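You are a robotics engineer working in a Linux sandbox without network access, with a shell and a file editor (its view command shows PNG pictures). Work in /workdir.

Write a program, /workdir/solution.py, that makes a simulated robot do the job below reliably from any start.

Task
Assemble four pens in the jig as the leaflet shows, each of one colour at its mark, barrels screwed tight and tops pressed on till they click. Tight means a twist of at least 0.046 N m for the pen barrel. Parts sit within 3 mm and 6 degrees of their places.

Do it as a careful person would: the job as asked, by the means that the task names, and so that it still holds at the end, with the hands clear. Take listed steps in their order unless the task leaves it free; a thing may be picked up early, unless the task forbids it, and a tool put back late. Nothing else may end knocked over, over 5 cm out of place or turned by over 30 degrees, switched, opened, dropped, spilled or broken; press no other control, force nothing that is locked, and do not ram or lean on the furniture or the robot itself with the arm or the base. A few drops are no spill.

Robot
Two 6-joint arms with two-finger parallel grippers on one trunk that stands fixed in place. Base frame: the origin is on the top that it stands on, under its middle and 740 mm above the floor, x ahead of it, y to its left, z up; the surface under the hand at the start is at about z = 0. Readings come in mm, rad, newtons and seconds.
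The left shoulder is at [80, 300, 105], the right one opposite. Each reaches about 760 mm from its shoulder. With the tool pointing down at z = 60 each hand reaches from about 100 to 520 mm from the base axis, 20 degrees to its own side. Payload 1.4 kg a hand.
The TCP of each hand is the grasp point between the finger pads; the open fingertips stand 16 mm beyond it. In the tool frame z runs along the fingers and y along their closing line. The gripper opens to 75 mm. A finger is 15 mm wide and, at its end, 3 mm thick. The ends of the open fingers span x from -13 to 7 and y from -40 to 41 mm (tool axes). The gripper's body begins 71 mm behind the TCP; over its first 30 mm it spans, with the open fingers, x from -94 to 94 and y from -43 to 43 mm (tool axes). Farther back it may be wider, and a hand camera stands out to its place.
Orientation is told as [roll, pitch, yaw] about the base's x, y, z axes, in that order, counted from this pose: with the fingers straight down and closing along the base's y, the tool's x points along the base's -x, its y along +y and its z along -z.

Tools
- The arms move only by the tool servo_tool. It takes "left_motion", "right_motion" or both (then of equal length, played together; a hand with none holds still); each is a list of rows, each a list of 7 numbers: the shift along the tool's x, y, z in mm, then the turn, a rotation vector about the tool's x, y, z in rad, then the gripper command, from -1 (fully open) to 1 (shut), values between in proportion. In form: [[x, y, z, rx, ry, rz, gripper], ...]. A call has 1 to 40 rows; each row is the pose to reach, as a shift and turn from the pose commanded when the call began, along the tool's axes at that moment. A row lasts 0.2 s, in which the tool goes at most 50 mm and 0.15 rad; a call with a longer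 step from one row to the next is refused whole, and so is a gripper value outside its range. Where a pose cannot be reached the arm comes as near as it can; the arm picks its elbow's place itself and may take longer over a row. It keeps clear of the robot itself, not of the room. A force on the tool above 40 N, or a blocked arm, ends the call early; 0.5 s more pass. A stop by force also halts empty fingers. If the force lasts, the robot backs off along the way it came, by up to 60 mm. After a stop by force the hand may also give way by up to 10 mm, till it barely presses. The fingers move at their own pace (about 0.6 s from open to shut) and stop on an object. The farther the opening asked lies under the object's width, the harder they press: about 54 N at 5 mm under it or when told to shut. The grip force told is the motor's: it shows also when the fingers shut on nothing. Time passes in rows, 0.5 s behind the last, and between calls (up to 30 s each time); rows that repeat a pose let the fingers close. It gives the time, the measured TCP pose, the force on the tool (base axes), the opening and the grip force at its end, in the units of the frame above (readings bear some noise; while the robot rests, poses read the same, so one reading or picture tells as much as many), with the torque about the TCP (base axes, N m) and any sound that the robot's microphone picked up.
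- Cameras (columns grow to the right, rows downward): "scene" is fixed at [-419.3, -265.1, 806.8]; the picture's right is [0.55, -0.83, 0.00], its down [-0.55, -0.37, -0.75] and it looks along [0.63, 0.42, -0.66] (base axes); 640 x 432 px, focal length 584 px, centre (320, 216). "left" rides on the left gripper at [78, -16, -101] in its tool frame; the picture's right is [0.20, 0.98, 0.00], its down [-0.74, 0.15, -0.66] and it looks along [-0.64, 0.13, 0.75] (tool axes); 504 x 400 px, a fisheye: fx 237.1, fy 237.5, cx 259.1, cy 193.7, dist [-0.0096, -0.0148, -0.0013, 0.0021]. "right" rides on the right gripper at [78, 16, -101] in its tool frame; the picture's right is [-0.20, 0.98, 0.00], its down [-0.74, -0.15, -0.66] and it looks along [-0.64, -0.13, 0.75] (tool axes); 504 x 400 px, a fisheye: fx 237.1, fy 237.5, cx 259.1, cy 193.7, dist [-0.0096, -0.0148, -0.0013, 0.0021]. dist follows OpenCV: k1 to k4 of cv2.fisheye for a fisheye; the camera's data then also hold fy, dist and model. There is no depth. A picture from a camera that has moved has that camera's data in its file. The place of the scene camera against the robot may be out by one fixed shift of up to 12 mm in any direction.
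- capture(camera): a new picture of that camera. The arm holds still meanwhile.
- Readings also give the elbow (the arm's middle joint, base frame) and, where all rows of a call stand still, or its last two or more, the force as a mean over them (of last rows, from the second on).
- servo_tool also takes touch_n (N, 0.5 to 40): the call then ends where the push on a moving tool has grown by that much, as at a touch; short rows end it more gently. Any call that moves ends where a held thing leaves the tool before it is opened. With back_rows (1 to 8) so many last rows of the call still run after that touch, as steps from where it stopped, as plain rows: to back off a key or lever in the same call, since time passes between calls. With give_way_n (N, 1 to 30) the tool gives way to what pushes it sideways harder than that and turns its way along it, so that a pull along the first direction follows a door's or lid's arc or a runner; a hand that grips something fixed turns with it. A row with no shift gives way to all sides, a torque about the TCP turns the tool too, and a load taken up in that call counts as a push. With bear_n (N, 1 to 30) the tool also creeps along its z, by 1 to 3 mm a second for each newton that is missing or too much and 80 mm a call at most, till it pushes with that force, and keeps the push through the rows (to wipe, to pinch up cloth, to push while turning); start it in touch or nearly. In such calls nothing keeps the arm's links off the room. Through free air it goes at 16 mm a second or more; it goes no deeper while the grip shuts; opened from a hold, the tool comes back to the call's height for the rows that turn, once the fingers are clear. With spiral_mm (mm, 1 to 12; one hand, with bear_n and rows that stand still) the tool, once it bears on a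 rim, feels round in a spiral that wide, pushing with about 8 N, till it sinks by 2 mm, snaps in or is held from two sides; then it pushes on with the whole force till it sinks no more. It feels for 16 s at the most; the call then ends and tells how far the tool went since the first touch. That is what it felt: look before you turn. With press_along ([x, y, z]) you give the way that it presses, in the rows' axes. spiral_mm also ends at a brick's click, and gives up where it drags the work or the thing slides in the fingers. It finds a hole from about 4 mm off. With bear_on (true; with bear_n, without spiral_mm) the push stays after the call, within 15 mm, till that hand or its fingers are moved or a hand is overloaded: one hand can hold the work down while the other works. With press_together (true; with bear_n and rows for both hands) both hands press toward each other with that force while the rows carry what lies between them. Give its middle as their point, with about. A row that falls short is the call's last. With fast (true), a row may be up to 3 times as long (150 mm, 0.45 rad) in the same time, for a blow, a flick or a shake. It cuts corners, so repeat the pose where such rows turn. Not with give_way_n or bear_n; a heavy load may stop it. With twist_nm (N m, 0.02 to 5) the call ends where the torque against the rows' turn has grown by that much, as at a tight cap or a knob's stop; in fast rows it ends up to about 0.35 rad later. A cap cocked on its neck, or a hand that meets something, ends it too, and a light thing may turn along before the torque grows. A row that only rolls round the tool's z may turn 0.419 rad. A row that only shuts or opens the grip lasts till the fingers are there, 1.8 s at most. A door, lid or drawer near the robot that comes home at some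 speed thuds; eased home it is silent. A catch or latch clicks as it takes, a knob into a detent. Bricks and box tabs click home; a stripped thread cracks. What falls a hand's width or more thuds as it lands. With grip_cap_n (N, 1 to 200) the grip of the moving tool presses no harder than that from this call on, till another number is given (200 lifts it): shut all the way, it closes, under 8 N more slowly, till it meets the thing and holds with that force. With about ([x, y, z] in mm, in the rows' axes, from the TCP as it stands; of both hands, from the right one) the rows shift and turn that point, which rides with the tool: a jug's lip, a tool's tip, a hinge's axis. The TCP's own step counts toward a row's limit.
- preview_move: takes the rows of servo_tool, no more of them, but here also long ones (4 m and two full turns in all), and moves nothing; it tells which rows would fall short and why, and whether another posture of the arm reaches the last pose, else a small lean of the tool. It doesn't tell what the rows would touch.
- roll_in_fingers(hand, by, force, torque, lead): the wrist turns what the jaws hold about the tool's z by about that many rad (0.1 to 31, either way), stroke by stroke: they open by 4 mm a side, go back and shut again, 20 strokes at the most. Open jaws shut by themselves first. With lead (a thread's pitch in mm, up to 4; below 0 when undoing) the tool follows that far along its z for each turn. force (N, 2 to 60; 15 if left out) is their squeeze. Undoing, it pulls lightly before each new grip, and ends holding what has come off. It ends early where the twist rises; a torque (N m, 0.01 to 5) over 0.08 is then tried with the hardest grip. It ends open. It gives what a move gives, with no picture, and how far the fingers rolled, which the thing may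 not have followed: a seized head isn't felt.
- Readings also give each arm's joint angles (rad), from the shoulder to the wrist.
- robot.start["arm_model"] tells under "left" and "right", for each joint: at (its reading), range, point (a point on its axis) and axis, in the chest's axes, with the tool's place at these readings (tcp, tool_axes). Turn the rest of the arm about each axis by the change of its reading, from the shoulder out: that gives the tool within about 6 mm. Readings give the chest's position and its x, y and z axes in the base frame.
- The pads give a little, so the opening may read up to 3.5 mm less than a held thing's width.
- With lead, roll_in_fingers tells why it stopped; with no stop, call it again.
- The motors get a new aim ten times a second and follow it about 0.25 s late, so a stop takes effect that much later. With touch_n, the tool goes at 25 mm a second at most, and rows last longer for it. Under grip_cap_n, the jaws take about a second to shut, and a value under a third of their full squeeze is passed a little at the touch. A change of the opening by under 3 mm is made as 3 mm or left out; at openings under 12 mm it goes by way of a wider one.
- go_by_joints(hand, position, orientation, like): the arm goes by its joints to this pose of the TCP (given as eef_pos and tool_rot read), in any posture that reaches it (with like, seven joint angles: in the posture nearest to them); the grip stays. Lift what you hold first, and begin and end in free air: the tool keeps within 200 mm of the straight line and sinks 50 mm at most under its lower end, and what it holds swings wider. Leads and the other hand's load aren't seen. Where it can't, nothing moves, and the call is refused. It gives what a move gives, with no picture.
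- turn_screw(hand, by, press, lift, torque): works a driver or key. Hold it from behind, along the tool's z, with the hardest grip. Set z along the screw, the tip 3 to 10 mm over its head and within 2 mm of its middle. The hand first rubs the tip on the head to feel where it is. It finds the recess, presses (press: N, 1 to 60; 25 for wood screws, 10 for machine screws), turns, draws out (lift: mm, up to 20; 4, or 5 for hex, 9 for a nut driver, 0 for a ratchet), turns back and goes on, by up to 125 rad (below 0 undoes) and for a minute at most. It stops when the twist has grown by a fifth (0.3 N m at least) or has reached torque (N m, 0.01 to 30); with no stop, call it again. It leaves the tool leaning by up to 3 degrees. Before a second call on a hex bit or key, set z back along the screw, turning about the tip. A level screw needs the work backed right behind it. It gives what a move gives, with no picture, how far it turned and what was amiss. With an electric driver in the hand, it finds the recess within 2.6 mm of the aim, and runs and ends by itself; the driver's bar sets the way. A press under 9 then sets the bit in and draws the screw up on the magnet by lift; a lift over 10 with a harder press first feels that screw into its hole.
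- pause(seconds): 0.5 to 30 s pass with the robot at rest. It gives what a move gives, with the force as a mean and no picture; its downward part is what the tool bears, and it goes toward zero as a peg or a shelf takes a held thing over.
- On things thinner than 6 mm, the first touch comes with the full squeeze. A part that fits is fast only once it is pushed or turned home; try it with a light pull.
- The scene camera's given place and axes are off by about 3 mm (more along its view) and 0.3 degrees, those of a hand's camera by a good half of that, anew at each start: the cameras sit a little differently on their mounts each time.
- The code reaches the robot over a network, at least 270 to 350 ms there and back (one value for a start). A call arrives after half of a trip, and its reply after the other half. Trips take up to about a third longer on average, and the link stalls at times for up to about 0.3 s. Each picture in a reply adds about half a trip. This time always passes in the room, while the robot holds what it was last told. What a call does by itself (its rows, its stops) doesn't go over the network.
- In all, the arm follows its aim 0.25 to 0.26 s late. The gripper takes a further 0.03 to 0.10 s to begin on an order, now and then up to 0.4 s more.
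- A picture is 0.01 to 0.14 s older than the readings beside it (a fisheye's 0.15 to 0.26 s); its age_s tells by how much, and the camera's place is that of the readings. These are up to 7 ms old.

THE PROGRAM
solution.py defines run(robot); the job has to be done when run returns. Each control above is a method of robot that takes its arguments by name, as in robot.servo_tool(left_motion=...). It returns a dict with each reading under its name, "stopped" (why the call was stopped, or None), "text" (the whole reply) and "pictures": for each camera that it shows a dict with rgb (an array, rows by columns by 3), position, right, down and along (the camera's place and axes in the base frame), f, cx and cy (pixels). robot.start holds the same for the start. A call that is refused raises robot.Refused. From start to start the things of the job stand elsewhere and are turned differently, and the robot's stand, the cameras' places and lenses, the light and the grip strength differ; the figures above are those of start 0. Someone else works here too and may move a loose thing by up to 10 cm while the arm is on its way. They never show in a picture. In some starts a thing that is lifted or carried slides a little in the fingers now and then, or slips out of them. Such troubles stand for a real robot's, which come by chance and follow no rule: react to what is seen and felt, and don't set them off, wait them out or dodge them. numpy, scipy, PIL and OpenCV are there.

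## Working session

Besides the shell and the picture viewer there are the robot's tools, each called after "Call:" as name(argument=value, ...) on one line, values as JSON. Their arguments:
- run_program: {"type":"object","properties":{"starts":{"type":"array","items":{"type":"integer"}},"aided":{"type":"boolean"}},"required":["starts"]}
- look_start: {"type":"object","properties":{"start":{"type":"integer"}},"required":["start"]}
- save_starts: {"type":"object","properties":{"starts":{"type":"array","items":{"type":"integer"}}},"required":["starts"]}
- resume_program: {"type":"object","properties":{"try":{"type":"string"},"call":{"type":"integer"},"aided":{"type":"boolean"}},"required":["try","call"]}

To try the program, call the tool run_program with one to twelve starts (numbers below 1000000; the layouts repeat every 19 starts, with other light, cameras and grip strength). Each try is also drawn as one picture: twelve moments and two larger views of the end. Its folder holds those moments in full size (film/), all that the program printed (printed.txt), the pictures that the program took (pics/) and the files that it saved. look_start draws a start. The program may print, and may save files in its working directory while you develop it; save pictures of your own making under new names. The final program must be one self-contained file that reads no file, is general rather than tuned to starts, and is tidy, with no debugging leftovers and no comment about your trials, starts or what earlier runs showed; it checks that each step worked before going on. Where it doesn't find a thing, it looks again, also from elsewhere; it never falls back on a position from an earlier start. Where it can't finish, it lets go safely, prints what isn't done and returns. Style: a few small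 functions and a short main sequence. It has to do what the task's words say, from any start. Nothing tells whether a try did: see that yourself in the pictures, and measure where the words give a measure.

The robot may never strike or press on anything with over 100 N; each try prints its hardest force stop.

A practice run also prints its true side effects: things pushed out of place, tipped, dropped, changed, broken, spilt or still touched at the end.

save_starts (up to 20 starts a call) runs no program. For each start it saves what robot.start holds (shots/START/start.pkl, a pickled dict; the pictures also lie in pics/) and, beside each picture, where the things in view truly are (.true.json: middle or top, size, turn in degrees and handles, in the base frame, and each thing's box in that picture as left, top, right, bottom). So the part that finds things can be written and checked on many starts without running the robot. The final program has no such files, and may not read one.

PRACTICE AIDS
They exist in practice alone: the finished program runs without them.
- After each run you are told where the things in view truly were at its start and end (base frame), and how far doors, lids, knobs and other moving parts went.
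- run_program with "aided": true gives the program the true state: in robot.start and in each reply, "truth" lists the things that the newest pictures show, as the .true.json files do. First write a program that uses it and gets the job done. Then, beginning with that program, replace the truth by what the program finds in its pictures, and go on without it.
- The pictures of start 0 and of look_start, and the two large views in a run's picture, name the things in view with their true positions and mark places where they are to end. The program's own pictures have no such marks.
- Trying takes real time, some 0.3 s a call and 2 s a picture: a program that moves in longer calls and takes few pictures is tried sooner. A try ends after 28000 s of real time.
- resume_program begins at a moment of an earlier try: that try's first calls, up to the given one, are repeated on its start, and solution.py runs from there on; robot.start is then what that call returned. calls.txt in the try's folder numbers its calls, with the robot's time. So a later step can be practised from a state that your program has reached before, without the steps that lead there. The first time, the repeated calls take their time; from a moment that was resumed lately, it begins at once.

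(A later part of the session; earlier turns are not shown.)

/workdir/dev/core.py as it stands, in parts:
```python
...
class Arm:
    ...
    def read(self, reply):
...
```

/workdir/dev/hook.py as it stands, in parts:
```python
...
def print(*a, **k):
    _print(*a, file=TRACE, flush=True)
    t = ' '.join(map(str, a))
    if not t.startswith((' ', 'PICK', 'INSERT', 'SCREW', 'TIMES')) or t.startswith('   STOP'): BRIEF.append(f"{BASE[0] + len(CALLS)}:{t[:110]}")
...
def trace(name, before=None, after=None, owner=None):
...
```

Call:
run_program(starts=[1,2,3,4,5,6,7,12,13,10], aided=true)

```text
start 1: the program ran to its end; ended at 1844 s after 629 calls; force stops 0; side effects: none; picture: runs/015_start1/film.png
truly, at the start (base frame, mm): pen grip middle [305.0, 205.0, 33.0], turned -90.0 degrees; ink refill middle [254.0, 264.0, 52.0], turned -90.0 degrees; pen grip middle [205.0, 205.0, 33.0], turned -80.0 degrees; ink refill middle [354.0, 264.0, 52.0], turned -90.0 degrees; pen grip middle [355.0, 205.0, 33.0], turned -70.0 degrees; pen grip middle [255.0, 205.0, 33.0], turned -60.0 degrees; ink refill middle [304.0, 264.0, 52.0], turned -90.0 degrees; pen barrel middle [355.0, -160.0, 38.0], turned -90.0 degrees; pen top middle [205.0, -232.0, 42.0], turned -90.0 degrees; pen barrel middle [255.0, -160.0, 38.0], turned -90.0 degrees; pen top middle [305.0, -232.0, 42.0], turned -90.0 degrees; pen barrel middle [305.0, -160.0, 38.0], turned -90.0 degrees; pen top middle [255.0, -232.0, 42.0], turned -90.0 degrees; pen barrel middle [205.0, -160.0, 38.0], turned -90.0 degrees; pen top middle [355.0, -232.0, 42.0], turned -90.0 degrees; large thumb nut middle [280.0, 430.0, 16.0], turned 90.0 degrees
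truly, at the end (base frame, mm): pen grip middle [230.0, 104.0, 34.0], turned -91.0 degrees; pen grip middle [230.0, 48.0, 34.0], turned -150.0 degrees; pen grip middle [230.0, -8.0, 34.0], turned -87.0 degrees; pen grip middle [230.0, -64.0, 34.0], turned -88.0 degrees; pen barrel middle [230.0, 104.0, 94.0], turned -167.0 degrees; pen top middle [205.0, -232.0, 42.0], turned -90.0 degrees; pen barrel middle [230.0, 48.0, 94.0], turned -67.0 degrees; pen top middle [305.0, -232.0, 42.0], turned -90.0 degrees; pen barrel middle [230.0, -8.0, 91.0], turned -68.0 degrees; pen top middle [255.0, -232.0, 42.0], turned -90.0 degrees; pen barrel middle [230.0, -64.0, 91.0], turned -75.0 degrees; pen top middle [230.0, -66.0, 124.0], turned -88.0 degrees; large thumb nut middle [280.0, 430.0, 16.0], turned 90.0 degrees; leaflet middle [564.0, 79.0, 133.0], turned -91.0 degrees
270:blue barrel: it does not go in; 334:blue barrel: it does not go in; 486:black barrel: it does not go in; 629:{'blue': 'barrel: the left arm did not get through: out of reach', 'red': 'barrel: the left arm did not get th | real 2137

start 2: the program ran to its end; ended at 1910 s after 635 calls; force stops 0; side effects: none; picture: runs/015_start2/film.png
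truly, at the start (base frame, mm): pen grip middle [355.0, 155.0, 33.0], turned -90.0 degrees; ink refill middle [304.0, 214.0, 52.0], turned -90.0 degrees; pen grip middle [255.0, 155.0, 33.0], turned -80.0 degrees; ink refill middle [404.0, 214.0, 52.0], turned -90.0 degrees; pen grip middle [405.0, 155.0, 33.0], turned -70.0 degrees; ink refill middle [254.0, 214.0, 52.0], turned -90.0 degrees; pen grip middle [305.0, 155.0, 33.0], turned -60.0 degrees; ink refill middle [354.0, 214.0, 52.0], turned -90.0 degrees; pen barrel middle [405.0, -210.0, 38.0], turned -90.0 degrees; pen top middle [255.0, -282.0, 42.0], turned -90.0 degrees; pen barrel middle [305.0, -210.0, 38.0], turned -90.0 degrees; pen top middle [355.0, -282.0, 42.0], turned -90.0 degrees; pen barrel middle [355.0, -210.0, 38.0], turned -90.0 degrees; pen top middle [305.0, -282.0, 42.0], turned -90.0 degrees; pen barrel middle [255.0, -210.0, 38.0], turned -90.0 degrees; pen top middle [405.0, -282.0, 42.0], turned -90.0 degrees
truly, at the end (base frame, mm): pen grip middle [280.0, 54.0, 34.0], turned -90.0 degrees; pen grip middle [280.0, -2.0, 34.0], turned -90.0 degrees; pen grip middle [280.0, -58.0, 34.0], turned -91.0 degrees; pen grip middle [280.0, -114.0, 34.0], turned -87.0 degrees; pen barrel middle [279.0, 54.0, 91.0], turned -75.0 degrees; pen top middle [278.0, 52.0, 124.0], turned -92.0 degrees; pen barrel middle [280.0, -2.0, 91.0], turned -78.0 degrees; pen top middle [280.0, -4.0, 124.0], turned -88.0 degrees; pen barrel middle [280.0, -58.0, 91.0], turned -84.0 degrees; pen top middle [281.0, -60.0, 124.0], turned -90.0 degrees; pen barrel middle [280.0, -114.0, 91.0], turned -88.0 degrees; pen top middle [280.0, -116.0, 124.0], turned -90.0 degrees; large thumb nut middle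 [330.0, 380.0, 16.0], turned 90.0 degrees; leaflet middle [587.0, -91.0, 133.0], turned -100.0 degrees; clamp bar middle [460.0, 600.0, 22.0], turned -90.0 degrees
635:{} | real 2041

start 3: the program ran to its end; ended at 1776 s after 582 calls; force stops 0; side effects: none; picture: runs/015_start3/film.png
truly, at the start (base frame, mm): pen grip middle [255.0, 205.0, 33.0], turned -90.0 degrees; ink refill middle [204.0, 264.0, 52.0], turned -90.0 degrees; ink refill middle [304.0, 264.0, 52.0], turned -90.0 degrees; pen grip middle [305.0, 205.0, 33.0], turned -70.0 degrees; ink refill middle [254.0, 264.0, 52.0], turned -90.0 degrees; pen barrel middle [305.0, -160.0, 38.0], turned -90.0 degrees; pen top middle [155.0, -232.0, 42.0], turned -90.0 degrees; pen barrel middle [205.0, -160.0, 38.0], turned -90.0 degrees; pen top middle [255.0, -232.0, 42.0], turned -90.0 degrees; pen barrel middle [255.0, -160.0, 38.0], turned -90.0 degrees; pen top middle [205.0, -232.0, 42.0], turned -90.0 degrees; pen barrel middle [155.0, -160.0, 38.0], turned -90.0 degrees; pen top middle [305.0, -232.0, 42.0], turned -90.0 degrees; large thumb nut middle [230.0, 430.0, 16.0], turned 90.0 degrees; leaflet middle [491.0, -51.0, 133.0], turned -87.0 degrees; large thumb nut middle [170.0, 430.0, 16.0], turned 90.0 degrees
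truly, at the end (base frame, mm): pen grip middle [180.0, 104.0, 34.0], turned -89.0 degrees; pen grip middle [180.0, 48.0, 34.0], turned -150.0 degrees; pen grip middle [180.0, -8.0, 34.0], turned -90.0 degrees; ink refill middle [154.0, 264.0, 52.0], turned -90.0 degrees; pen grip middle [180.0, -64.0, 34.0], turned -150.0 degrees; pen barrel middle [179.0, 102.0, 91.0], turned -56.0 degrees; pen top middle [179.0, 99.0, 124.0], turned -89.0 degrees; pen barrel middle [180.0, 48.0, 91.0], turned -61.0 degrees; pen top middle [180.0, 46.0, 124.0], turned -91.0 degrees; pen barrel middle [255.0, -160.0, 38.0], turned -90.0 degrees; pen top middle [205.0, -232.0, 42.0], turned -90.0 degrees; pen barrel middle [180.0, -66.0, 91.0], turned -68.0 degrees; pen top middle [179.0, -69.0, 124.0], turned -91.0 degrees; large thumb nut middle [230.0, 430.0, 16.0], turned 90.0 degrees; large thumb nut middle [170.0, 430.0, 16.0], turned 90.0 degrees; leaflet middle [491.0, -51.0, 133.0], turned -87.0 degrees
141:green refill: the left arm did not get through: out of reach; 146:green refill: the right arm did not get through: out of reach; 150:green refill: the right arm did not get through: out of reach; 289:red barrel: it does not go in; 582:{'green': 'refill: it would not go in'} | real 1942

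start 4: the program ran to its end; ended at 2309 s after 771 calls; force stops 0; side effects: none; picture: runs/015_start4/film.png
truly, at the start (base frame, mm): pen grip middle [355.0, 155.0, 33.0], turned -90.0 degrees; ink refill middle [304.0, 214.0, 52.0], turned -90.0 degrees; pen grip middle [255.0, 155.0, 33.0], turned -80.0 degrees; ink refill middle [404.0, 214.0, 52.0], turned -90.0 degrees; pen grip middle [405.0, 155.0, 33.0], turned -70.0 degrees; ink refill middle [254.0, 214.0, 52.0], turned -90.0 degrees; pen grip middle [305.0, 155.0, 33.0], turned -60.0 degrees; ink refill middle [354.0, 214.0, 52.0], turned -90.0 degrees; pen barrel middle [405.0, -210.0, 38.0], turned -90.0 degrees; pen top middle [255.0, -282.0, 42.0], turned -90.0 degrees; pen barrel middle [305.0, -210.0, 38.0], turned -90.0 degrees; pen top middle [355.0, -282.0, 42.0], turned -90.0 degrees; pen barrel middle [355.0, -210.0, 38.0], turned -90.0 degrees; pen top middle [305.0, -282.0, 42.0], turned -90.0 degrees; pen barrel middle [255.0, -210.0, 38.0], turned -90.0 degrees; pen top middle [405.0, -282.0, 42.0], turned -90.0 degrees
truly, at the end (base frame, mm): pen grip middle [280.0, 54.0, 34.0], turned -151.0 degrees; pen grip middle [280.0, -2.0, 34.0], turned -93.0 degrees; pen grip middle [280.0, -58.0, 34.0], turned -87.0 degrees; pen grip middle [280.0, -114.0, 34.0], turned -87.0 degrees; pen barrel middle [280.0, 54.0, 91.0], turned -74.0 degrees; pen top middle [280.0, 52.0, 124.0], turned -89.0 degrees; pen barrel middle [280.0, -2.0, 91.0], turned -80.0 degrees; pen top middle [280.0, -4.0, 124.0], turned -91.0 degrees; pen barrel middle [281.0, -58.0, 91.0], turned -80.0 degrees; pen top middle [305.0, -282.0, 42.0], turned -90.0 degrees; pen barrel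 middle [280.0, -114.0, 91.0], turned -87.0 degrees; pen top middle [405.0, -282.0, 42.0], turned -90.0 degrees; large thumb nut middle [270.0, 380.0, 16.0], turned 90.0 degrees; large thumb nut middle [330.0, 380.0, 16.0], turned 90.0 degrees; leaflet middle [574.0, -142.0, 133.0], turned -82.0 degrees; clamp bar middle [460.0, 600.0, 22.0], turned -90.0 degrees
92:black grip: it does not go in; 341:blue barrel: it does not go in; 386:blue barrel: it does not go in; 452:red barrel: it does not go in; 771:{'green': 'barrel: it does not get tight', 'black': 'barrel: it does not get tight'} | real 2628

start 5: the program ran to its end; ended at 1331 s after 493 calls; force stops 0; side effects: barrel red is still touched; picture: runs/015_start5/film.png
truly, at the start (base frame, mm): pen grip middle [355.0, 155.0, 33.0], turned -90.0 degrees; ink refill middle [304.0, 214.0, 52.0], turned -90.0 degrees; pen grip middle [255.0, 155.0, 33.0], turned -80.0 degrees; ink refill middle [404.0, 214.0, 52.0], turned -90.0 degrees; pen grip middle [405.0, 155.0, 33.0], turned -70.0 degrees; ink refill middle [254.0, 214.0, 52.0], turned -90.0 degrees; pen grip middle [305.0, 155.0, 33.0], turned -60.0 degrees; ink refill middle [354.0, 214.0, 52.0], turned -90.0 degrees; pen barrel middle [405.0, -210.0, 38.0], turned -90.0 degrees; pen top middle [255.0, -282.0, 42.0], turned -90.0 degrees; pen barrel middle [305.0, -210.0, 38.0], turned -90.0 degrees; pen top middle [355.0, -282.0, 42.0], turned -90.0 degrees; pen barrel middle [355.0, -210.0, 38.0], turned -90.0 degrees; pen top middle [305.0, -282.0, 42.0], turned -90.0 degrees; pen barrel middle [255.0, -210.0, 38.0], turned -90.0 degrees; pen top middle [405.0, -282.0, 42.0], turned -90.0 degrees
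truly, at the end (base frame, mm): pen grip middle [280.0, 54.0, 34.0], turned -90.0 degrees; pen grip middle [280.0, -2.0, 34.0], turned -90.0 degrees; ink refill middle [281.0, -1.0, 67.0], turned -129.0 degrees; pen grip middle [280.0, -58.0, 34.0], turned -90.0 degrees; ink refill middle [280.0, -57.0, 67.0], turned -121.0 degrees; pen grip middle [280.0, -114.0, 34.0], turned -90.0 degrees; ink refill middle [279.0, -113.0, 67.0], turned -124.0 degrees; pen barrel middle [280.0, 54.0, 94.0], turned -73.0 degrees; pen top middle [255.0, -282.0, 42.0], turned -90.0 degrees; pen barrel middle [280.0, -2.0, 168.0], turned -80.0 degrees; pen top middle [355.0, -282.0, 42.0], turned -90.0 degrees; pen barrel middle [355.0, -210.0, 38.0], turned -90.0 degrees; pen top middle [305.0, -282.0, 42.0], turned -90.0 degrees; pen barrel middle [255.0, -210.0, 38.0], turned -90.0 degrees; pen top middle [405.0, -282.0, 42.0], turned -90.0 degrees; large thumb nut middle [270.0, 380.0, 16.0], turned 90.0 degrees
300:blue barrel: it does not go in; 386:red barrel: it does not go in; 433:red barrel: it does not go in; 489:red barrel: it does not go in; 493:CRASH Trouble('it would not go in') | real 1505

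start 6: the program ran to its end; ended at 1969 s after 646 calls; force stops 0; side effects: none; picture: runs/015_start6/film.png
truly, at the start (base frame, mm): pen grip middle [355.0, 305.0, 33.0], turned -90.0 degrees; ink refill middle [304.0, 364.0, 52.0], turned -90.0 degrees; pen grip middle [255.0, 305.0, 33.0], turned -80.0 degrees; ink refill middle [404.0, 364.0, 52.0], turned -90.0 degrees; pen grip middle [405.0, 305.0, 33.0], turned -70.0 degrees; ink refill middle [254.0, 364.0, 52.0], turned -90.0 degrees; pen grip middle [305.0, 305.0, 33.0], turned -60.0 degrees; ink refill middle [354.0, 364.0, 52.0], turned -90.0 degrees; pen barrel middle [405.0, -60.0, 38.0], turned -90.0 degrees; pen top middle [255.0, -132.0, 42.0], turned -90.0 degrees; pen barrel middle [305.0, -60.0, 38.0], turned -90.0 degrees; pen top middle [355.0, -132.0, 42.0], turned -90.0 degrees; pen barrel middle [355.0, -60.0, 38.0], turned -90.0 degrees; pen top middle [305.0, -132.0, 42.0], turned -90.0 degrees; pen barrel middle [255.0, -60.0, 38.0], turned -90.0 degrees; pen top middle [405.0, -132.0, 42.0], turned -90.0 degrees
truly, at the end (base frame, mm): pen grip middle [280.0, 204.0, 34.0], turned -27.0 degrees; pen grip middle [280.0, 148.0, 34.0], turned -86.0 degrees; pen grip middle [280.0, 92.0, 34.0], turned -90.0 degrees; pen grip middle [280.0, 36.0, 34.0], turned -87.0 degrees; pen barrel middle [280.0, 204.0, 91.0], turned -73.0 degrees; pen top middle [279.0, 203.0, 124.0], turned -86.0 degrees; pen barrel middle [280.0, 148.0, 91.0], turned -79.0 degrees; pen top middle [355.0, -132.0, 42.0], turned -90.0 degrees; pen barrel middle [280.0, 92.0, 91.0], turned -71.0 degrees; pen top middle [280.0, 90.0, 124.0], turned -95.0 degrees; pen barrel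 middle [280.0, 36.0, 91.0], turned -71.0 degrees; pen top middle [280.0, 34.0, 124.0], turned -87.0 degrees; large thumb nut middle [270.0, 530.0, 16.0], turned 90.0 degrees; large thumb nut middle [330.0, 530.0, 16.0], turned 90.0 degrees; leaflet middle [598.0, 157.0, 133.0], turned -94.0 degrees
646:{'red': 'barrel: it does not get tight'} | real 2033

start 7: the program ran to its end; ended at 1432 s after 521 calls; force stops 0; side effects: barrel green is still touched; picture: runs/015_start7/film.png
truly, at the start (base frame, mm): pen grip middle [305.0, 205.0, 33.0], turned -90.0 degrees; ink refill middle [254.0, 264.0, 52.0], turned -90.0 degrees; pen grip middle [205.0, 205.0, 33.0], turned -80.0 degrees; ink refill middle [354.0, 264.0, 52.0], turned -90.0 degrees; pen grip middle [355.0, 205.0, 33.0], turned -70.0 degrees; ink refill middle [204.0, 264.0, 52.0], turned -90.0 degrees; pen grip middle [255.0, 205.0, 33.0], turned -60.0 degrees; ink refill middle [304.0, 264.0, 52.0], turned -90.0 degrees; pen barrel middle [355.0, -160.0, 38.0], turned -90.0 degrees; pen top middle [205.0, -232.0, 42.0], turned -90.0 degrees; pen barrel middle [255.0, -160.0, 38.0], turned -90.0 degrees; pen top middle [305.0, -232.0, 42.0], turned -90.0 degrees; pen barrel middle [305.0, -160.0, 38.0], turned -90.0 degrees; pen top middle [255.0, -232.0, 42.0], turned -90.0 degrees; pen barrel middle [205.0, -160.0, 38.0], turned -90.0 degrees; pen top middle [355.0, -232.0, 42.0], turned -90.0 degrees
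truly, at the end (base frame, mm): pen grip middle [230.0, 104.0, 34.0], turned -90.0 degrees; pen grip middle [230.0, 48.0, 34.0], turned -90.0 degrees; pen grip middle [230.0, -8.0, 34.0], turned -90.0 degrees; ink refill middle [230.0, -6.0, 67.0], turned -117.0 degrees; pen grip middle [230.0, -64.0, 34.0], turned -90.0 degrees; ink refill middle [229.0, -62.0, 67.0], turned -126.0 degrees; pen barrel middle [230.0, 106.0, 94.0], turned -64.0 degrees; pen top middle [205.0, -232.0, 42.0], turned -90.0 degrees; pen barrel middle [230.0, 48.0, 94.0], turned -68.0 degrees; pen top middle [305.0, -232.0, 42.0], turned -90.0 degrees; pen barrel middle [228.0, -9.0, 166.0], turned -72.0 degrees; pen top middle [255.0, -232.0, 42.0], turned -90.0 degrees; pen barrel middle [205.0, -160.0, 38.0], turned -90.0 degrees; pen top middle [355.0, -232.0, 42.0], turned -90.0 degrees; large thumb nut middle [280.0, 430.0, 16.0], turned 90.0 degrees; large thumb nut middle [220.0, 430.0, 16.0], turned 90.0 degrees
325:red barrel: it does not go in; 420:green barrel: it does not go in; 471:green barrel: it does not go in; 517:green barrel: it does not go in; 521:CRASH Trouble('it would not go in') | real 1531

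start 12: the program ran to its end; ended at 1031 s after 381 calls; force stops 0; side effects: barrel red is still touched; picture: runs/015_start12/film.png
truly, at the start (base frame, mm): pen grip middle [355.0, 205.0, 33.0], turned -90.0 degrees; ink refill middle [304.0, 264.0, 52.0], turned -90.0 degrees; pen grip middle [255.0, 205.0, 33.0], turned -80.0 degrees; ink refill middle [404.0, 264.0, 52.0], turned -90.0 degrees; pen grip middle [405.0, 205.0, 33.0], turned -70.0 degrees; ink refill middle [254.0, 264.0, 52.0], turned -90.0 degrees; pen grip middle [305.0, 205.0, 33.0], turned -60.0 degrees; ink refill middle [354.0, 264.0, 52.0], turned -90.0 degrees; pen barrel middle [405.0, -160.0, 38.0], turned -90.0 degrees; pen top middle [255.0, -232.0, 42.0], turned -90.0 degrees; pen barrel middle [305.0, -160.0, 38.0], turned -90.0 degrees; pen top middle [355.0, -232.0, 42.0], turned -90.0 degrees; pen barrel middle [355.0, -160.0, 38.0], turned -90.0 degrees; pen top middle [305.0, -232.0, 42.0], turned -90.0 degrees; pen barrel middle [255.0, -160.0, 38.0], turned -90.0 degrees; pen top middle [405.0, -232.0, 42.0], turned -90.0 degrees
truly, at the end (base frame, mm): pen grip middle [280.0, 104.0, 34.0], turned -150.0 degrees; pen grip middle [280.0, 48.0, 34.0], turned -90.0 degrees; ink refill middle [281.0, 50.0, 67.0], turned -115.0 degrees; pen grip middle [280.0, -8.0, 34.0], turned -90.0 degrees; ink refill middle [281.0, -8.0, 67.0], turned -116.0 degrees; pen grip middle [280.0, -64.0, 34.0], turned -90.0 degrees; ink refill middle [279.0, -62.0, 67.0], turned -121.0 degrees; pen barrel middle [280.0, 104.0, 94.0], turned -69.0 degrees; pen top middle [255.0, -232.0, 42.0], turned -90.0 degrees; pen barrel middle [281.0, 49.0, 166.0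], turned -74.0 degrees; pen top middle [355.0, -232.0, 42.0], turned -90.0 degrees; pen barrel middle [355.0, -160.0, 38.0], turned -90.0 degrees; pen top middle [305.0, -232.0, 42.0], turned -90.0 degrees; pen barrel middle [255.0, -160.0, 38.0], turned -90.0 degrees; large thumb nut middle [270.0, 430.0, 16.0], turned 90.0 degrees; large thumb nut middle [330.0, 430.0, 16.0], turned 90.0 degrees
300:red barrel: it does not go in; 339:red barrel: it does not go in; 377:red barrel: it does not go in; 381:CRASH Trouble('it would not go in') | real 1103

start 13: the program ran to its end; ended at 478 s after 175 calls; force stops 0; side effects: barrel black is still touched; picture: runs/015_start13/film.png
truly, at the start (base frame, mm): pen grip middle [305.0, 255.0, 33.0], turned -90.0 degrees; ink refill middle [254.0, 314.0, 52.0], turned -90.0 degrees; pen grip middle [205.0, 255.0, 33.0], turned -80.0 degrees; ink refill middle [354.0, 314.0, 52.0], turned -90.0 degrees; pen grip middle [355.0, 255.0, 33.0], turned -70.0 degrees; ink refill middle [204.0, 314.0, 52.0], turned -90.0 degrees; pen grip middle [255.0, 255.0, 33.0], turned -60.0 degrees; ink refill middle [304.0, 314.0, 52.0], turned -90.0 degrees; pen barrel middle [355.0, -110.0, 38.0], turned -90.0 degrees; pen top middle [205.0, -182.0, 42.0], turned -90.0 degrees; pen barrel middle [255.0, -110.0, 38.0], turned -90.0 degrees; pen top middle [305.0, -182.0, 42.0], turned -90.0 degrees; pen barrel middle [305.0, -110.0, 38.0], turned -90.0 degrees; pen top middle [255.0, -182.0, 42.0], turned -90.0 degrees; pen barrel middle [205.0, -110.0, 38.0], turned -90.0 degrees; pen top middle [355.0, -182.0, 42.0], turned -90.0 degrees
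truly, at the end (base frame, mm): pen grip middle [305.0, 255.0, 33.0], turned -90.0 degrees; ink refill middle [254.0, 314.0, 52.0], turned -90.0 degrees; pen grip middle [205.0, 255.0, 33.0], turned -80.0 degrees; ink refill middle [354.0, 314.0, 52.0], turned -90.0 degrees; pen grip middle [355.0, 255.0, 33.0], turned -70.0 degrees; ink refill middle [204.0, 314.0, 52.0], turned -90.0 degrees; pen grip middle [255.0, 255.0, 33.0], turned -60.0 degrees; ink refill middle [304.0, 314.0, 52.0], turned -90.0 degrees; pen barrel middle [355.0, -110.0, 38.0], turned -90.0 degrees; pen top middle [205.0, -182.0, 42.0], turned -90.0 degrees; pen barrel middle [255.0, -110.0, 38.0], turned -90.0 degrees; pen top middle [305.0, -182.0, 42.0], turned -90.0 degrees; pen barrel middle [305.0, -110.0, 38.0], turned -90.0 degrees; pen top middle [255.0, -182.0, 42.0], turned -90.0 degrees; pen barrel middle [231.0, -14.0, 93.0], turned 31.0 degrees; pen top middle [355.0, -182.0, 42.0], turned -90.0 degrees
19:blue grip: it is not where it was seen; 27:blue grip: it is not where it was seen; 35:blue grip: it is not where it was seen; 42:red grip: it is not where it was seen; 52:red grip: it is not where it was seen; 62:red grip: it is not where it was seen; 71:green grip: it is not where it was seen; 80:green grip: it is not where it was seen; 87:green grip: it is not where it was seen; 94:black grip: it is not where it was seen; 103:black grip: it is not where it was seen; 171:black grip: the hand does not come to rest over its pen; 175:CRASH Trouble('it would not go in') | real 539

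start 10: the program ran to its end; ended at 1958 s after 618 calls; force stops 0; side effects: top black is still touched; picture: runs/015_start10/film.png
truly, at the start (base frame, mm): pen grip middle [255.0, 205.0, 33.0], turned -90.0 degrees; ink refill middle [204.0, 264.0, 52.0], turned -90.0 degrees; pen grip middle [155.0, 205.0, 33.0], turned -80.0 degrees; ink refill middle [304.0, 264.0, 52.0], turned -90.0 degrees; pen grip middle [305.0, 205.0, 33.0], turned -70.0 degrees; ink refill middle [154.0, 264.0, 52.0], turned -90.0 degrees; pen grip middle [205.0, 205.0, 33.0], turned -60.0 degrees; ink refill middle [254.0, 264.0, 52.0], turned -90.0 degrees; pen barrel middle [305.0, -160.0, 38.0], turned -90.0 degrees; pen top middle [155.0, -232.0, 42.0], turned -90.0 degrees; pen barrel middle [205.0, -160.0, 38.0], turned -90.0 degrees; pen top middle [255.0, -232.0, 42.0], turned -90.0 degrees; pen barrel middle [255.0, -160.0, 38.0], turned -90.0 degrees; pen top middle [205.0, -232.0, 42.0], turned -90.0 degrees; pen barrel middle [155.0, -160.0, 38.0], turned -90.0 degrees; pen top middle [305.0, -232.0, 42.0], turned -90.0 degrees
truly, at the end (base frame, mm): pen grip middle [180.0, 104.0, 34.0], turned -90.0 degrees; pen grip middle [180.0, 48.0, 34.0], turned -148.0 degrees; pen grip middle [180.0, -8.0, 34.0], turned -91.0 degrees; ink refill middle [154.0, 264.0, 52.0], turned -90.0 degrees; pen grip middle [180.0, -64.0, 34.0], turned -90.0 degrees; pen barrel middle [180.0, 104.0, 91.0], turned -56.0 degrees; pen top middle [180.0, 102.0, 124.0], turned -89.0 degrees; pen barrel middle [180.0, 48.0, 91.0], turned -59.0 degrees; pen top middle [255.0, -232.0, 42.0], turned -90.0 degrees; pen barrel middle [255.0, -160.0, 38.0],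 turned -90.0 degrees; pen top middle [205.0, -232.0, 42.0], turned -90.0 degrees; pen barrel middle [179.0, -61.0, 91.0], turned -69.0 degrees; pen top middle [185.0, -90.0, 160.0], turned -97.0 degrees; leaflet middle [482.0, 7.0, 133.0], turned -93.0 degrees; large thumb nut middle [230.0, 430.0, 16.0], turned 90.0 degrees; large thumb nut middle [170.0, 430.0, 16.0], turned 90.0 degrees
148:green refill: the left arm did not get through: out of reach; 153:green refill: the right arm did not get through: out of reach; 157:green refill: the right arm did not get through: out of reach; 525:black top: the hand does not come to rest over its pen; 568:black top: the hand does not come to rest over its pen; 614:black top: the hand does not come to rest over its pen; 618:CRASH Trouble('it would not go in') | real 2165
```

```bash
cd /workdir/runs; sed -n '/INSERT blue barrel/,$p' 015_start12/trace.txt | head -75 | sed -E 's/ call [0-9]+//; s/\] \[.*settle//; s/(settle \[[^]]*\]).*/\1/; s/  +/ /g' | cut -c1-220
```

```text
INSERT blue barrel robot 598.9 real 630
 look 47 sup 115/1054 miss [-7.19 -3.87 62.32] lean [0. 0.02] hold [ 1.16 -0.03 -1.24] [-0.44 0. ] pen [-0.4 0.29] foot 126.3 TRUE ([273.0, 101.0, 160.0], -68.0, 1, [125.0, 195.0])
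 settle [ 0.88 0.07 -2.03]
 look 48 sup 108/1056 miss [ 0.19 -0.35 56.19] lean [-0. 0.] hold [ 1.28 -0.02 -1.6 ] [-0.43 0. ] pen [-0.23 0.07] foot 120.2 TRUE ([280.0, 104.0, 153.0], -69.0, 0, [118.0, 188.0])
 lower 106 left -3.6 off [ 0.85 -0.81] F [3.2, 5.9, 3.3] w 12.6
 lower 78 left -3.9 off [-0.1 -1.65] F [0.3, 1.8, -0.3] w 12.6
 settle [ 0.88 -0.41 -1.21]
 settle [ 0.21 0.1 -1.21]
 look 49 sup 119/979 miss [ 0.05 -0.72 4.21] lean [0. 0.] hold [ 1.2 0.09 -1.49] [-0.44 0. ] pen [ 0.68 -0.41] foot 68.2 TRUE ([280.0, 104.0, 102.0], -69.0, 1, [67.0, 137.0])
 lower 59 left 5.6 off [ 0.3 -0.5] F [2.2, 6.1, 4.7] w 12.6
 lower 59 left 5.7 off [0.31 1.47] F [-1.4, -2.2, 0.6] w 12.6
 lower 71 left 4.7 off [0.1 0.97] F [-3.4, -6.9, -3.7] w 12.6
 settle [ 0.46 -0.59 3.69]
 settle [-0.05 -0.43 0.27]
 look 50 sup 119/971 miss [-0.12 -0.48 6.03] lean [-0. -0.] hold [ 1.26 0.12 -1.22] [-0.43 0.01] pen [ 0.85 -0.4 ] foot 70.0 TRUE ([280.0, 104.0, 104.0], -69.0, 0, [69.0, 139.0])
 lower 59 left 1.0 off [-0.79 0.13] F [0.5, -0.6, 0.4] w 12.6
 lower 55 left 4.7 off [-0.62 0.12] F [-1.1, -3.8, 0.0] w 12.6
 look 51 sup 118/928 miss [-0.04 0.15 -4.08] lean [-0.01 -0.01] hold [ 1.41 0.16 -1.02] [-0.43 0.01] pen [ 1.02 -0.81] foot 59.9 TRUE ([280.0, 104.0, 94.0], -69.0, 0, [59.0, 129.0])
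 grip (36,) 35.7 0.0
PICK red barrel robot 682.7 real 722
 plan [('right', 17, 39), ('right', 17, 68), ('right', 17, 11), ('left', 28, -40), ('left', 26, -69), ('left', 35, -11)]
 look 52 sup 63/798 miss [13.46 2.54 32.58] foot 3.0 lean [ 0. -0.] off [-35. 5. -0. 23. 4. 7.] TRUE ([305.0, -160.0, 38.0], -90.0, 0, [3.0, 73.0])
 settle [ 0.16 1. -0.31]
 look 53 sup 62/751 miss [ 0.74 -0.21 -0.63] foot 3.0 lean [ 0. -0.] off [-36. 6. -1. 23. 5. 5.] TRUE ([305.0, -160.0, 38.0], -90.0, 0, [3.0, 73.0])
 grip (0, 25) 12.6 24.6
INSERT red barrel robot 708.1 real 741
 look 54 sup 125/1429 miss [-8.86 -4.51 67.61] lean [0.01 0.01] hold [ 1.11 -0.18 -0.97] [-0.3 -0. ] pen [-0.02 0.18] foot 131.6 TRUE ([270.0, 45.0, 166.0], -73.0, 1, [131.0, 201.0])
 settle [ 0.17 -0.4 -1.29]
 look 55 sup 117/1352 miss [-1.08 1.07 55.28] lean [-0. -0.] hold [ 1.61 -0.23 -0.62] [-0.29 -0. ] pen [-0.1 0.06] foot 119.3 TRUE ([278.0, 49.0, 154.0], -73.0, 0, [119.0, 189.0])
 lower 106 left -3.2 off [-0.19 0.4 ] F [1.5, 3.1, 2.7] w 12.6
 lower 78 left -3.4 off [-1.48 0.28] F [1.8, 2.1, 0.6] w 12.6
 settle [ 0.23 0.24 -1.32]
 look 56 sup 127/1263 miss [0.43 0.36 5.58] lean [-0. 0.] hold [ 1.52 -0.12 -1.54] [-0.29 -0. ] pen [ 0.59 -0.75] foot 69.6 TRUE ([281.0, 48.0, 104.0], -74.0, 0, [69.0, 139.0])
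 lower 59 left 5.1 off [-0.14 0.53] F [0.6, 0.7, 2.7] w 12.6
 lower 59 left 5.4 off [-0.13 1.35] F [0.8, 1.7, 2.6] w 12.6
 lower 71 left 3.3 off [0.71 1.13] F [-3.9, -5.9, -3.5] w 12.6
 settle [ 0.66 -0.47 0.65]
 settle [0.11 0.45 1.63]
 look 57 sup 125/1273 miss [0.5 0.24 7.43] lean [-0. -0.] hold [ 1.68 -0.07 -1.47] [-0.28 -0. ] pen [ 0.49 -0.56] foot 71.4 TRUE ([280.0, 48.0, 106.0], -73.0, 0, [71.0, 141.0])
 lower 59 left 5.2 off [0.64 0.73] F [0.9, 1.2, 4.4] w 12.6
 lower 59 left 5.0 off [0.19 1.71] F [-2.7, -5.0, -1.5] w 12.6
 lower 71 left 3.2 off [0.71 1.57] F [0.9, 0.9, 1.2] w 12.6
 settle [ 0.04 -0.43 -0.81]
 look 58 sup 131/1270 miss [ 0.3 -0.24 5.44] lean [-0. -0.] hold [ 1.77 -0.02 -1.69] [-0.28 0. ] pen [ 0.17 -0.87] foot 69.4 TRUE ([280.0, 47.0, 104.0], -74.0, 0, [69.0, 139.0])
 lower 59 left 5.5 off [0.6 1.21] F [2.9, 3.9, 5.1] w 12.6
 lower 59 left 5.3 off [0.55 1.87] F [-1.2, -2.8, -0.9] w 12.6
 lower 71 left 3.2 off [-0.09 0.85] F [-3.4, -6.3, -5.0] w 12.6
 settle [ 0.13 -0.27 -0.4 ]
 look 59 sup 131/1274 miss [-0.05 -0.22 5.43] lean [0. 0.] hold [ 1.82 -0.01 -1.7 ] [-0.28 0. ] pen [ 0.29 -0.95] foot 69.4 TRUE ([280.0, 47.0, 104.0], -74.0, 1, [69.0, 139.0])
 lower 59 left 5.3 off [-0.23 0.83] F [0.6, 1.8, 2.6] w 12.6
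 lower 59 left 5.1 off [-0.15 1.52] F [-3.4, -4.9, -2.3] w 12.6
 lower 71 left 2.5 off [0.49 0.71] F [-1.2, -2.5, -1.6] w 12.6
red barrel: it does not go in
 truth scene [('pen barrel', [280.0, 104.0, 94.0], -69.0, 0), ('pen barrel', [280.0, 48.0, 108.0], -73.0, 0), ('pen barrel', [355.0, -160.0, 38.0], -90.0, 0), ('pen barrel', [255.0, -160.0, 38.0], -90.0, 0)]
 truth left [('pen barrel', [280.0, 104.0, 94.0], -69.0, 0), ('pen barrel', [280.0, 48.0, 108.0], -73.0, 0), ('pen barrel', [355.0, -160.0, 38.0], -90.0, 0), ('pen barrel', [255.0, -160.0, 38.0], -90.0, 0)]
 truth right [('pen barrel', [280.0, 104.0, 94.0], -69.0, 0), ('pen barrel', [280.0, 48.0, 108.0], -73.0, 0), ('pen barrel', [355.0, -160.0, 38.0], -90.0, 0), ('pen barrel', [255.0, -160.0, 38.0], -90.0, 0)]
 lower 130 left 3.8 off [0.31 1.07] F [2.0, 3.8, 3.4] w 12.6
INSERT red barrel robot 819.0 real 870
 look 61 sup 123/1371 miss [-0.38 -0.68 69.74] lean [-0.01 -0.01] hold [ 1.83 -0.02 -1.95] [-0.29 -0. ] pen [0.76 0.51] foot 133.7 TRUE ([280.0, 48.0, 168.0], -74.0, 0, [133.0, 203.0])
 settle [0.17 0.46 1.76]
 look 62 sup 111/1311 miss [ 3.07 2.67 59.22] lean [-0. -0.01] hold [ 1.71 -0.07 -1.66] [-0.29 -0. ] pen [0.91 0.04] foot 123.2 TRUE ([284.0, 51.0, 158.0], -74.0, 0, [123.0, 193.0])
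 lower 106 left -4.7 off [-0.54 -0.03] F [2.7, 3.5, 1.4] w 12.6
 lower 78 left -4.2 off [-0.41 -0.47] F [0.7, 1.4, -0.3] w 12.6
 settle [ 0.24 0.29 -2.14]
 look 63 sup 133/1280 miss [0.85 0.15 3.81] lean [0. 0.] hold [ 1.54 -0.06 -1.48] [-0.29 0. ] pen [ 0.5 -0.57] foot 67.8 TRUE ([281.0, 48.0, 102.0], -74.0, 1, [67.0, 137.0])
 lower 59 left 5.4 off [-0.24 0.42] F [1.2, 2.4, 3.0] w 12.6
 lower 59 left 5.1 off [0.29 1.18] F [-2.1, -3.0, 0.0] w 12.6
 lower 71 left 3.2 off [0.31 1.37] F [0.4, 1.3, 1.0] w 12.6
 settle [ 0.21 -0.65 -0.14]
 look 64 sup 128/1269 miss [ 0.58 -0.27 5.91] lean [-0. -0.] hold [ 1.64 -0.05 -1.68] [-0.28 -0. ] pen [ 0.33 -0.64] foot 69.9 TRUE ([281.0, 48.0, 104.0], -74.0, 0, [69.0, 139.0])
 lower 59 left 5.6 off [0.14 1.03] F [1.8, 2.1, 3.2] w 12.6
 lower 59 left 5.4 off [0.6 1.4] F [-1.4, -2.4, 0.4] w 12.6
 lower 71 left 3.3 off [0.22 1.36] F [0.6, 0.1, 1.5] w 12.6
 settle [-0.27 -0.63 -1.34]
 settle [-0.03 0.09 0.91]
```

```bash
cd /workdir/runs; python3 - <<'E'
import re,glob,numpy as np
S=[];F=[]
for f in sorted(glob.glob('015*/trace.txt')):
    L=open(f).read().split('\n');kind=''
    for i,l in enumerate(L):
        if l.startswith(('INSERT','PICK','SCREW')): kind=l.split()[2]
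        if kind=='barrel' and l.startswith('  lower 59') and 'look' in L[i-1]:
            v=lambda s,k:np.array(re.search(k+r' \[([^]]*)\]',s)[1].split(),float)
            left=float(l.split()[3]);nxt=L[i+1]
            ok=left<3.5
            (S if ok else F).append(np.r_[v(L[i-1],'miss')[:2],v(l,'off'),v(L[i-1],'pen'),left,float(nxt.split()[3])+(-4 if nxt.split()[1]=='55' else 0)])
np.set_printoptions(precision=1,suppress=True,linewidth=200)
S=np.array(S);F=np.array(F);print(len(S),len(F))
print('succ miss',np.sort(np.hypot(*S[:,:2].T)));print('succ off',np.sort(np.hypot(*S[:,2:4].T)))
print('fail miss',np.sort(np.hypot(*F[:,:2].T))[::4]);print('fail off',np.sort(np.hypot(*F[:,2:4].T))[::4])
print('fail mean',F.mean(0),F.std(0));print('succ mean',S.mean(0),S.std(0));print('saved by shake',(F[:,7]<3).sum())
import cv2
im=np.full((600,1200,3),255,'uint8')
for A,c in ((F,(0,0,255)),(S,(0,160,0))):
    for a in A:
        cv2.circle(im,(int(300+a[2]*100),int(300-a[3]*100)),4,c,-1);cv2.circle(im,(int(900+(a[2]+a[4])*100),int(300-(a[3]+a[5])*100)),4,c,-1)
for x in (300,900):
    for r in (50,100,200):cv2.circle(im,(x,300),r,(0,0,0))
cv2.imwrite('/tmp/a.png',im)
E
```

```text
14 102
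succ miss [0.1 0.1 0.2 0.2 0.3 0.4 0.5 0.5 0.5 0.6 0.7 0.7 0.8 0.9]
succ off [0.2 0.2 0.3 0.3 0.4 0.4 0.4 0.5 0.5 0.6 0.7 0.8 0.8 0.8]
fail miss [0.1 0.2 0.2 0.2 0.3 0.3 0.3 0.4 0.4 0.4 0.4 0.5 0.5 0.6 0.6 0.6 0.6 0.7 0.7 0.7 0.8 0.8 0.8 0.9 0.9 1. ]
fail off [0.1 0.2 0.3 0.3 0.3 0.4 0.5 0.5 0.6 0.6 0.6 0.6 0.7 0.8 0.8 0.8 0.9 0.9 1.  1.1 1.2 1.3 1.3 1.5 1.6 1.9]
fail mean [ 0.1 -0.  -0.1  0.2  0.4 -0.9  5.1  4.8] [0.4 0.4 0.5 0.7 0.4 0.5 0.3 1.1]
succ mean [ 0.2  0.1 -0.3  0.   0.4 -0.6  1.2  0.5] [0.3 0.4 0.3 0.3 0.5 0.5 0.9 0.3]
saved by shake 8
```

View /tmp/a.png

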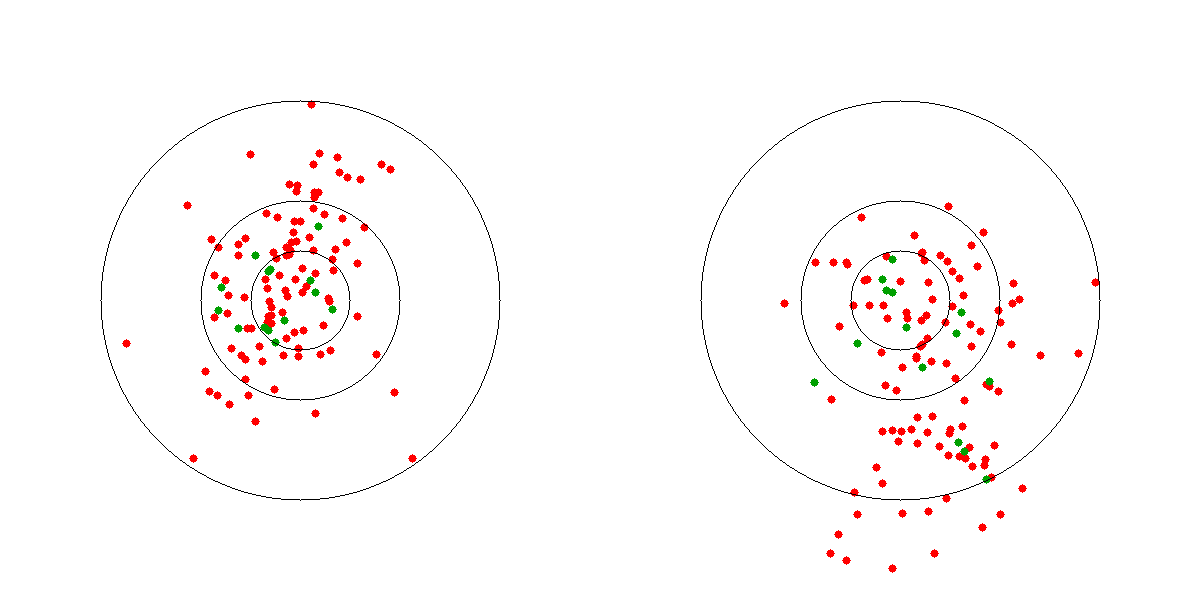

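```bash
cd /workdir/runs; sq(){ sed -E 's/ call [0-9]+//; s/(settle \[[^]]*\]).*/\1/; s/  +/ /g' | cut -c1-200; }; sed -n '/SCREW/,$p' 015_start1/trace.txt | head -22 | sq; echo ....; python3 - <<'E'
import re,glob
for f in sorted(glob.glob('015*/trace.txt')):
    T=open(f).read().split('SCREW ')[1:]
    for t in T:
        t=t.split('PICK')[0]
        R=re.findall(r'roll (\d+) \(.*?\) ([\d.]+)',t)
        looks=re.findall(r'foot ([\d.]+).*TRUE.*\[([\d.]+), [\d.]+\]',t)
        print(f[4:11],t[:5],' '.join((f'{float(v)*100:.0f}' if o=='0' else f'({float(v)*100:.0f})') for o,v in R),looks[-1] if looks else '')
E
```

```text
SCREW blue barrel robot 1409.1 real 1598
 look 101 sup 78/689 miss [ 2.11 0.42 24.85] foot 59.0 lean [-0. 0.01] off [ 2. -13. 11. -29. 11. -1.] TRUE ([230.0, 105.0, 94.0], -64.0, 1, [59.0, 129.0])
 settle [0.09 0.53 0.99]
 look 102 sup 87/635 miss [ 0.36 -0.17 -9.25] foot 59.0 lean [0. 0.02] off [ -1. -11. 14. -33. 6. -7.] TRUE ([230.0, 105.0, 94.0], -64.0, 1, [59.0, 129.0])
 roll 32 () 0.06 [-1.35 0.6 -0.28] [-3. 1. 1. 7. -6. 11.] 31.7 0.0
 TEXT 522 ['left hand out of reach, approached as far as the arm can: row 16 (row 16: the arm would meet the other arm; short by 1.0 mm and 0.192 rad)']
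SCREW red barrel robot 1435.1 real 1621
 look 103 sup 85/558 miss [-1.79 1.63 23.4 ] foot 59.0 lean [-0. -0.01] off [ 3. -11. 12. -27. 9. -1.] TRUE ([230.0, 48.0, 94.0], -67.0, 0, [59.0, 129.0])
 TEXT 528 ['left hand out of reach, approached as far as the arm can: row 4 (row 4: the arm would meet the other arm; short by 6.0 mm and 0.017 rad)']
SCREW green barrel robot 1445.9 real 1636
 look 104 sup 81/536 miss [ 2.81 -0.29 26.5 ] foot 59.0 lean [0. 0.] off [-29. 5. 11. 13. -16. 88.] TRUE ([230.0, -8.0, 94.0], -71.0, 0, [59.0, 129.0])
 settle [0.41 1.03 0.43]
 look 105 sup 80/473 miss [ 1.3 1.01 -8.85] foot 59.0 lean [-0. 0.] off [-31. 2. 15. 10. -15. 86.] TRUE ([230.0, -8.0, 94.0], -71.0, 0, [59.0, 129.0])
 roll 32 () 0.05 [ 0.93 -0.43 0.2 ] [ -1. 3. -4. 7. 4. -17.] 31.8 0.0
 roll 0 (np.int64(28),) 0.06 [-1.75 0.38 0.56] [ 4. -2. 1. 4. -0. 13.] 12.7 26.7
 roll 32 () 0.02 [ 0.77 -1.94 -0.39] [ -3. -3. 6. 4. 2. -21.] 31.7 0.1
 roll 0 (np.int64(28),) 0.02 [-1.85 0.28 0.38] [ 3. -1. 1. 5. -3. 14.] 12.6 28.2
 roll 32 () 0.05 [ 0.37 -1.44 -1.46] [ -3. -0. 6. 2. -2. -21.] 31.6 0.0
 roll 0 (np.int64(28),) 0.05 [-1.05 0.64 -0.84] [ 4. 3. -0. 3. 2. 13.] 13.0 25.0
 roll 32 () 0.05 [ 0.5 -1.05 -1.19] [ -1. 0. 5. 1. 2. -19.] 31.9 0.1
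 roll 0 (np.int64(28),) 0.03 [-1.54 0.56 -0.43] [ 4. 4. -3. 7. 0. 13.] 12.7 23.1
 roll 32 () 0.03 [ 0.76 -1.64 -1.07] [ -3. 1. 4. 4. 2. -19.] 31.7 0.0
....
start1/ blue  (6) ('59.0', '59.0')
start1/ red b  ('59.0', '59.0')
start1/ green (5) 6 (2) 2 (5) 5 (5) 3 (3) 1 (5) 2 (11) 1 (2) 0 (4) 9 (4) 11 (7) 12 (6) 10 (3) 10 (7) 8 (4) 14 (7) 10 (3) ('56.8', '56.0')
start1/ black (5) 7 (5) 3 (6) 3 (5) 2 (0) 2 (2) 0 (7) 3 (5) 6 (3) 15 (2) 17 (2) ('57.9', '56.0')
start10 blue  (9) 3 (7) 1 (5) 1 (4) 0 (3) 0 (5) 7 (6) 7 (8) 9 (6) 6 (2) 10 (7) 14 (6) 17 (0) ('56.1', '56.0')
start10 red b (1) 1 (4) 3 (4) 1 (7) 2 (5) 4 (7) 3 (5) 7 (1) 4 (4) 9 (1) 5 (6) 14 (6) 10 (7) 11 (6) 11 (7) 13 (7) 9 (6) ('55.0', '56.0')
start10 black (6) 2 (6) 3 (7) 1 (6) 3 (1) 4 (3) 4 (5) 12 (2) 9 (1) 8 (1) 13 (7) 14 (7) ('56.7', '56.0')
start2/ blue  (1) 6 (5) 3 (7) 4 (5) 1 (1) 2 (5) 1 (7) 14 (2) 14 (5) ('58.1', '56.0')
start2/ red b (3) 2 (7) 4 (5) 6 (6) 0 (7) 2 (7) 2 (2) 10 (2) 5 (4) 15 (2) 15 (1) ('57.8', '56.0')
start2/ green (4) 6 (7) 3 (3) 1 (4) 0 (6) 6 (4) 2 (1) 12 (5) 9 (1) 12 (6) 12 (4) ('56.6', '56.0')
start2/ black (4) 3 (7) 1 (8) 3 (3) 2 (4) 3 (4) 2 (2) 6 (6) 7 (7) 9 (5) 10 (8) 16 (8) 16 (0) ('57.7', '56.0')
start3/ blue  (5) 3 (1) 2 (2) 6 (3) 3 (3) 2 (2) 5 (3) 6 (5) 10 (3) 8 (0) 13 (5) 18 (6) ('56.4', '56.0')
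start3/ red b (7) 5 (3) 1 (5) 2 (4) 0 (5) 1 (3) 4 (1) 4 (8) 11 (8) 7 (4) 11 (2) 12 (3) 12 (4) ('56.0', '56.0')
start3/ black (4) 6 (5) 2 (8) 1 (0) 1 (5) 2 (5) 3 (8) 8 (3) 7 (3) 8 (9) 9 (9) 14 (5) 16 (3) ('56.5', '56.0')
start4/ blue  (5) 0 (6) 2 (6) 0 (4) 3 (3) 3 (2) 1 (0) 10 (5) 8 (5) 16 (1) 13 (5) ('57.3', '56.0')
start4/ red b (5) 1 (3) 8 (5) 1 (4) 2 (6) 0 (6) 4 (1) 10 (1) 13 (4) 15 (4) ('57.1', '56.0')
start4/ green (5) 3 (2) 6 (7) 3 (4) 5 (8) 5 (2) 3 (6) 10 (4) 5 (4) 6 (4) 9 (2) 7 (7) 10 (4) 9 (8) 4 (3) 9 (8) 15 (2) ('57.5', '56.0')
start4/ black (3) 0 (6) 0 (4) 4 (8) 3 (0) 1 (8) 2 (6) 8 (3) 4 (6) 9 (3) 12 (7) 7 (6) 9 (3) 6 (8) 13 (5) 13 (10) 9 (4) ('57.4', '56.0')
start6/ blue  (4) 5 (2) 4 (7) 2 (6) 6 (1) 3 (3) 1 (2) 8 (6) 10 (8) 2 (3) 10 (1) 13 (6) 12 (1) ('57.5', '56.0')
start6/ red b (6) 0 (4) 3 (8) 0 (5) 2 (1) 0 (4) 2 (7) 2 (8) 4 (4) 9 (2) 8 (2) 8 (7) 5 (5) 7 (5) 7 (5) 8 (2) 13 (1) ('57.4', '56.0')
start6/ green (6) 4 (6) 2 (2) 4 (2) 2 (7) 4 (2) 5 (9) 12 (4) 12 (5) 10 (5) 11 (5) 8 (4) 11 (3) 13 (3) 12 (4) ('57.9', '56.0')
start6/ black (4) 2 (12) 0 (2) 0 (4) 3 (6) 0 (6) 1 (0) 12 (7) 15 (9) ('56.4', '56.0')
```

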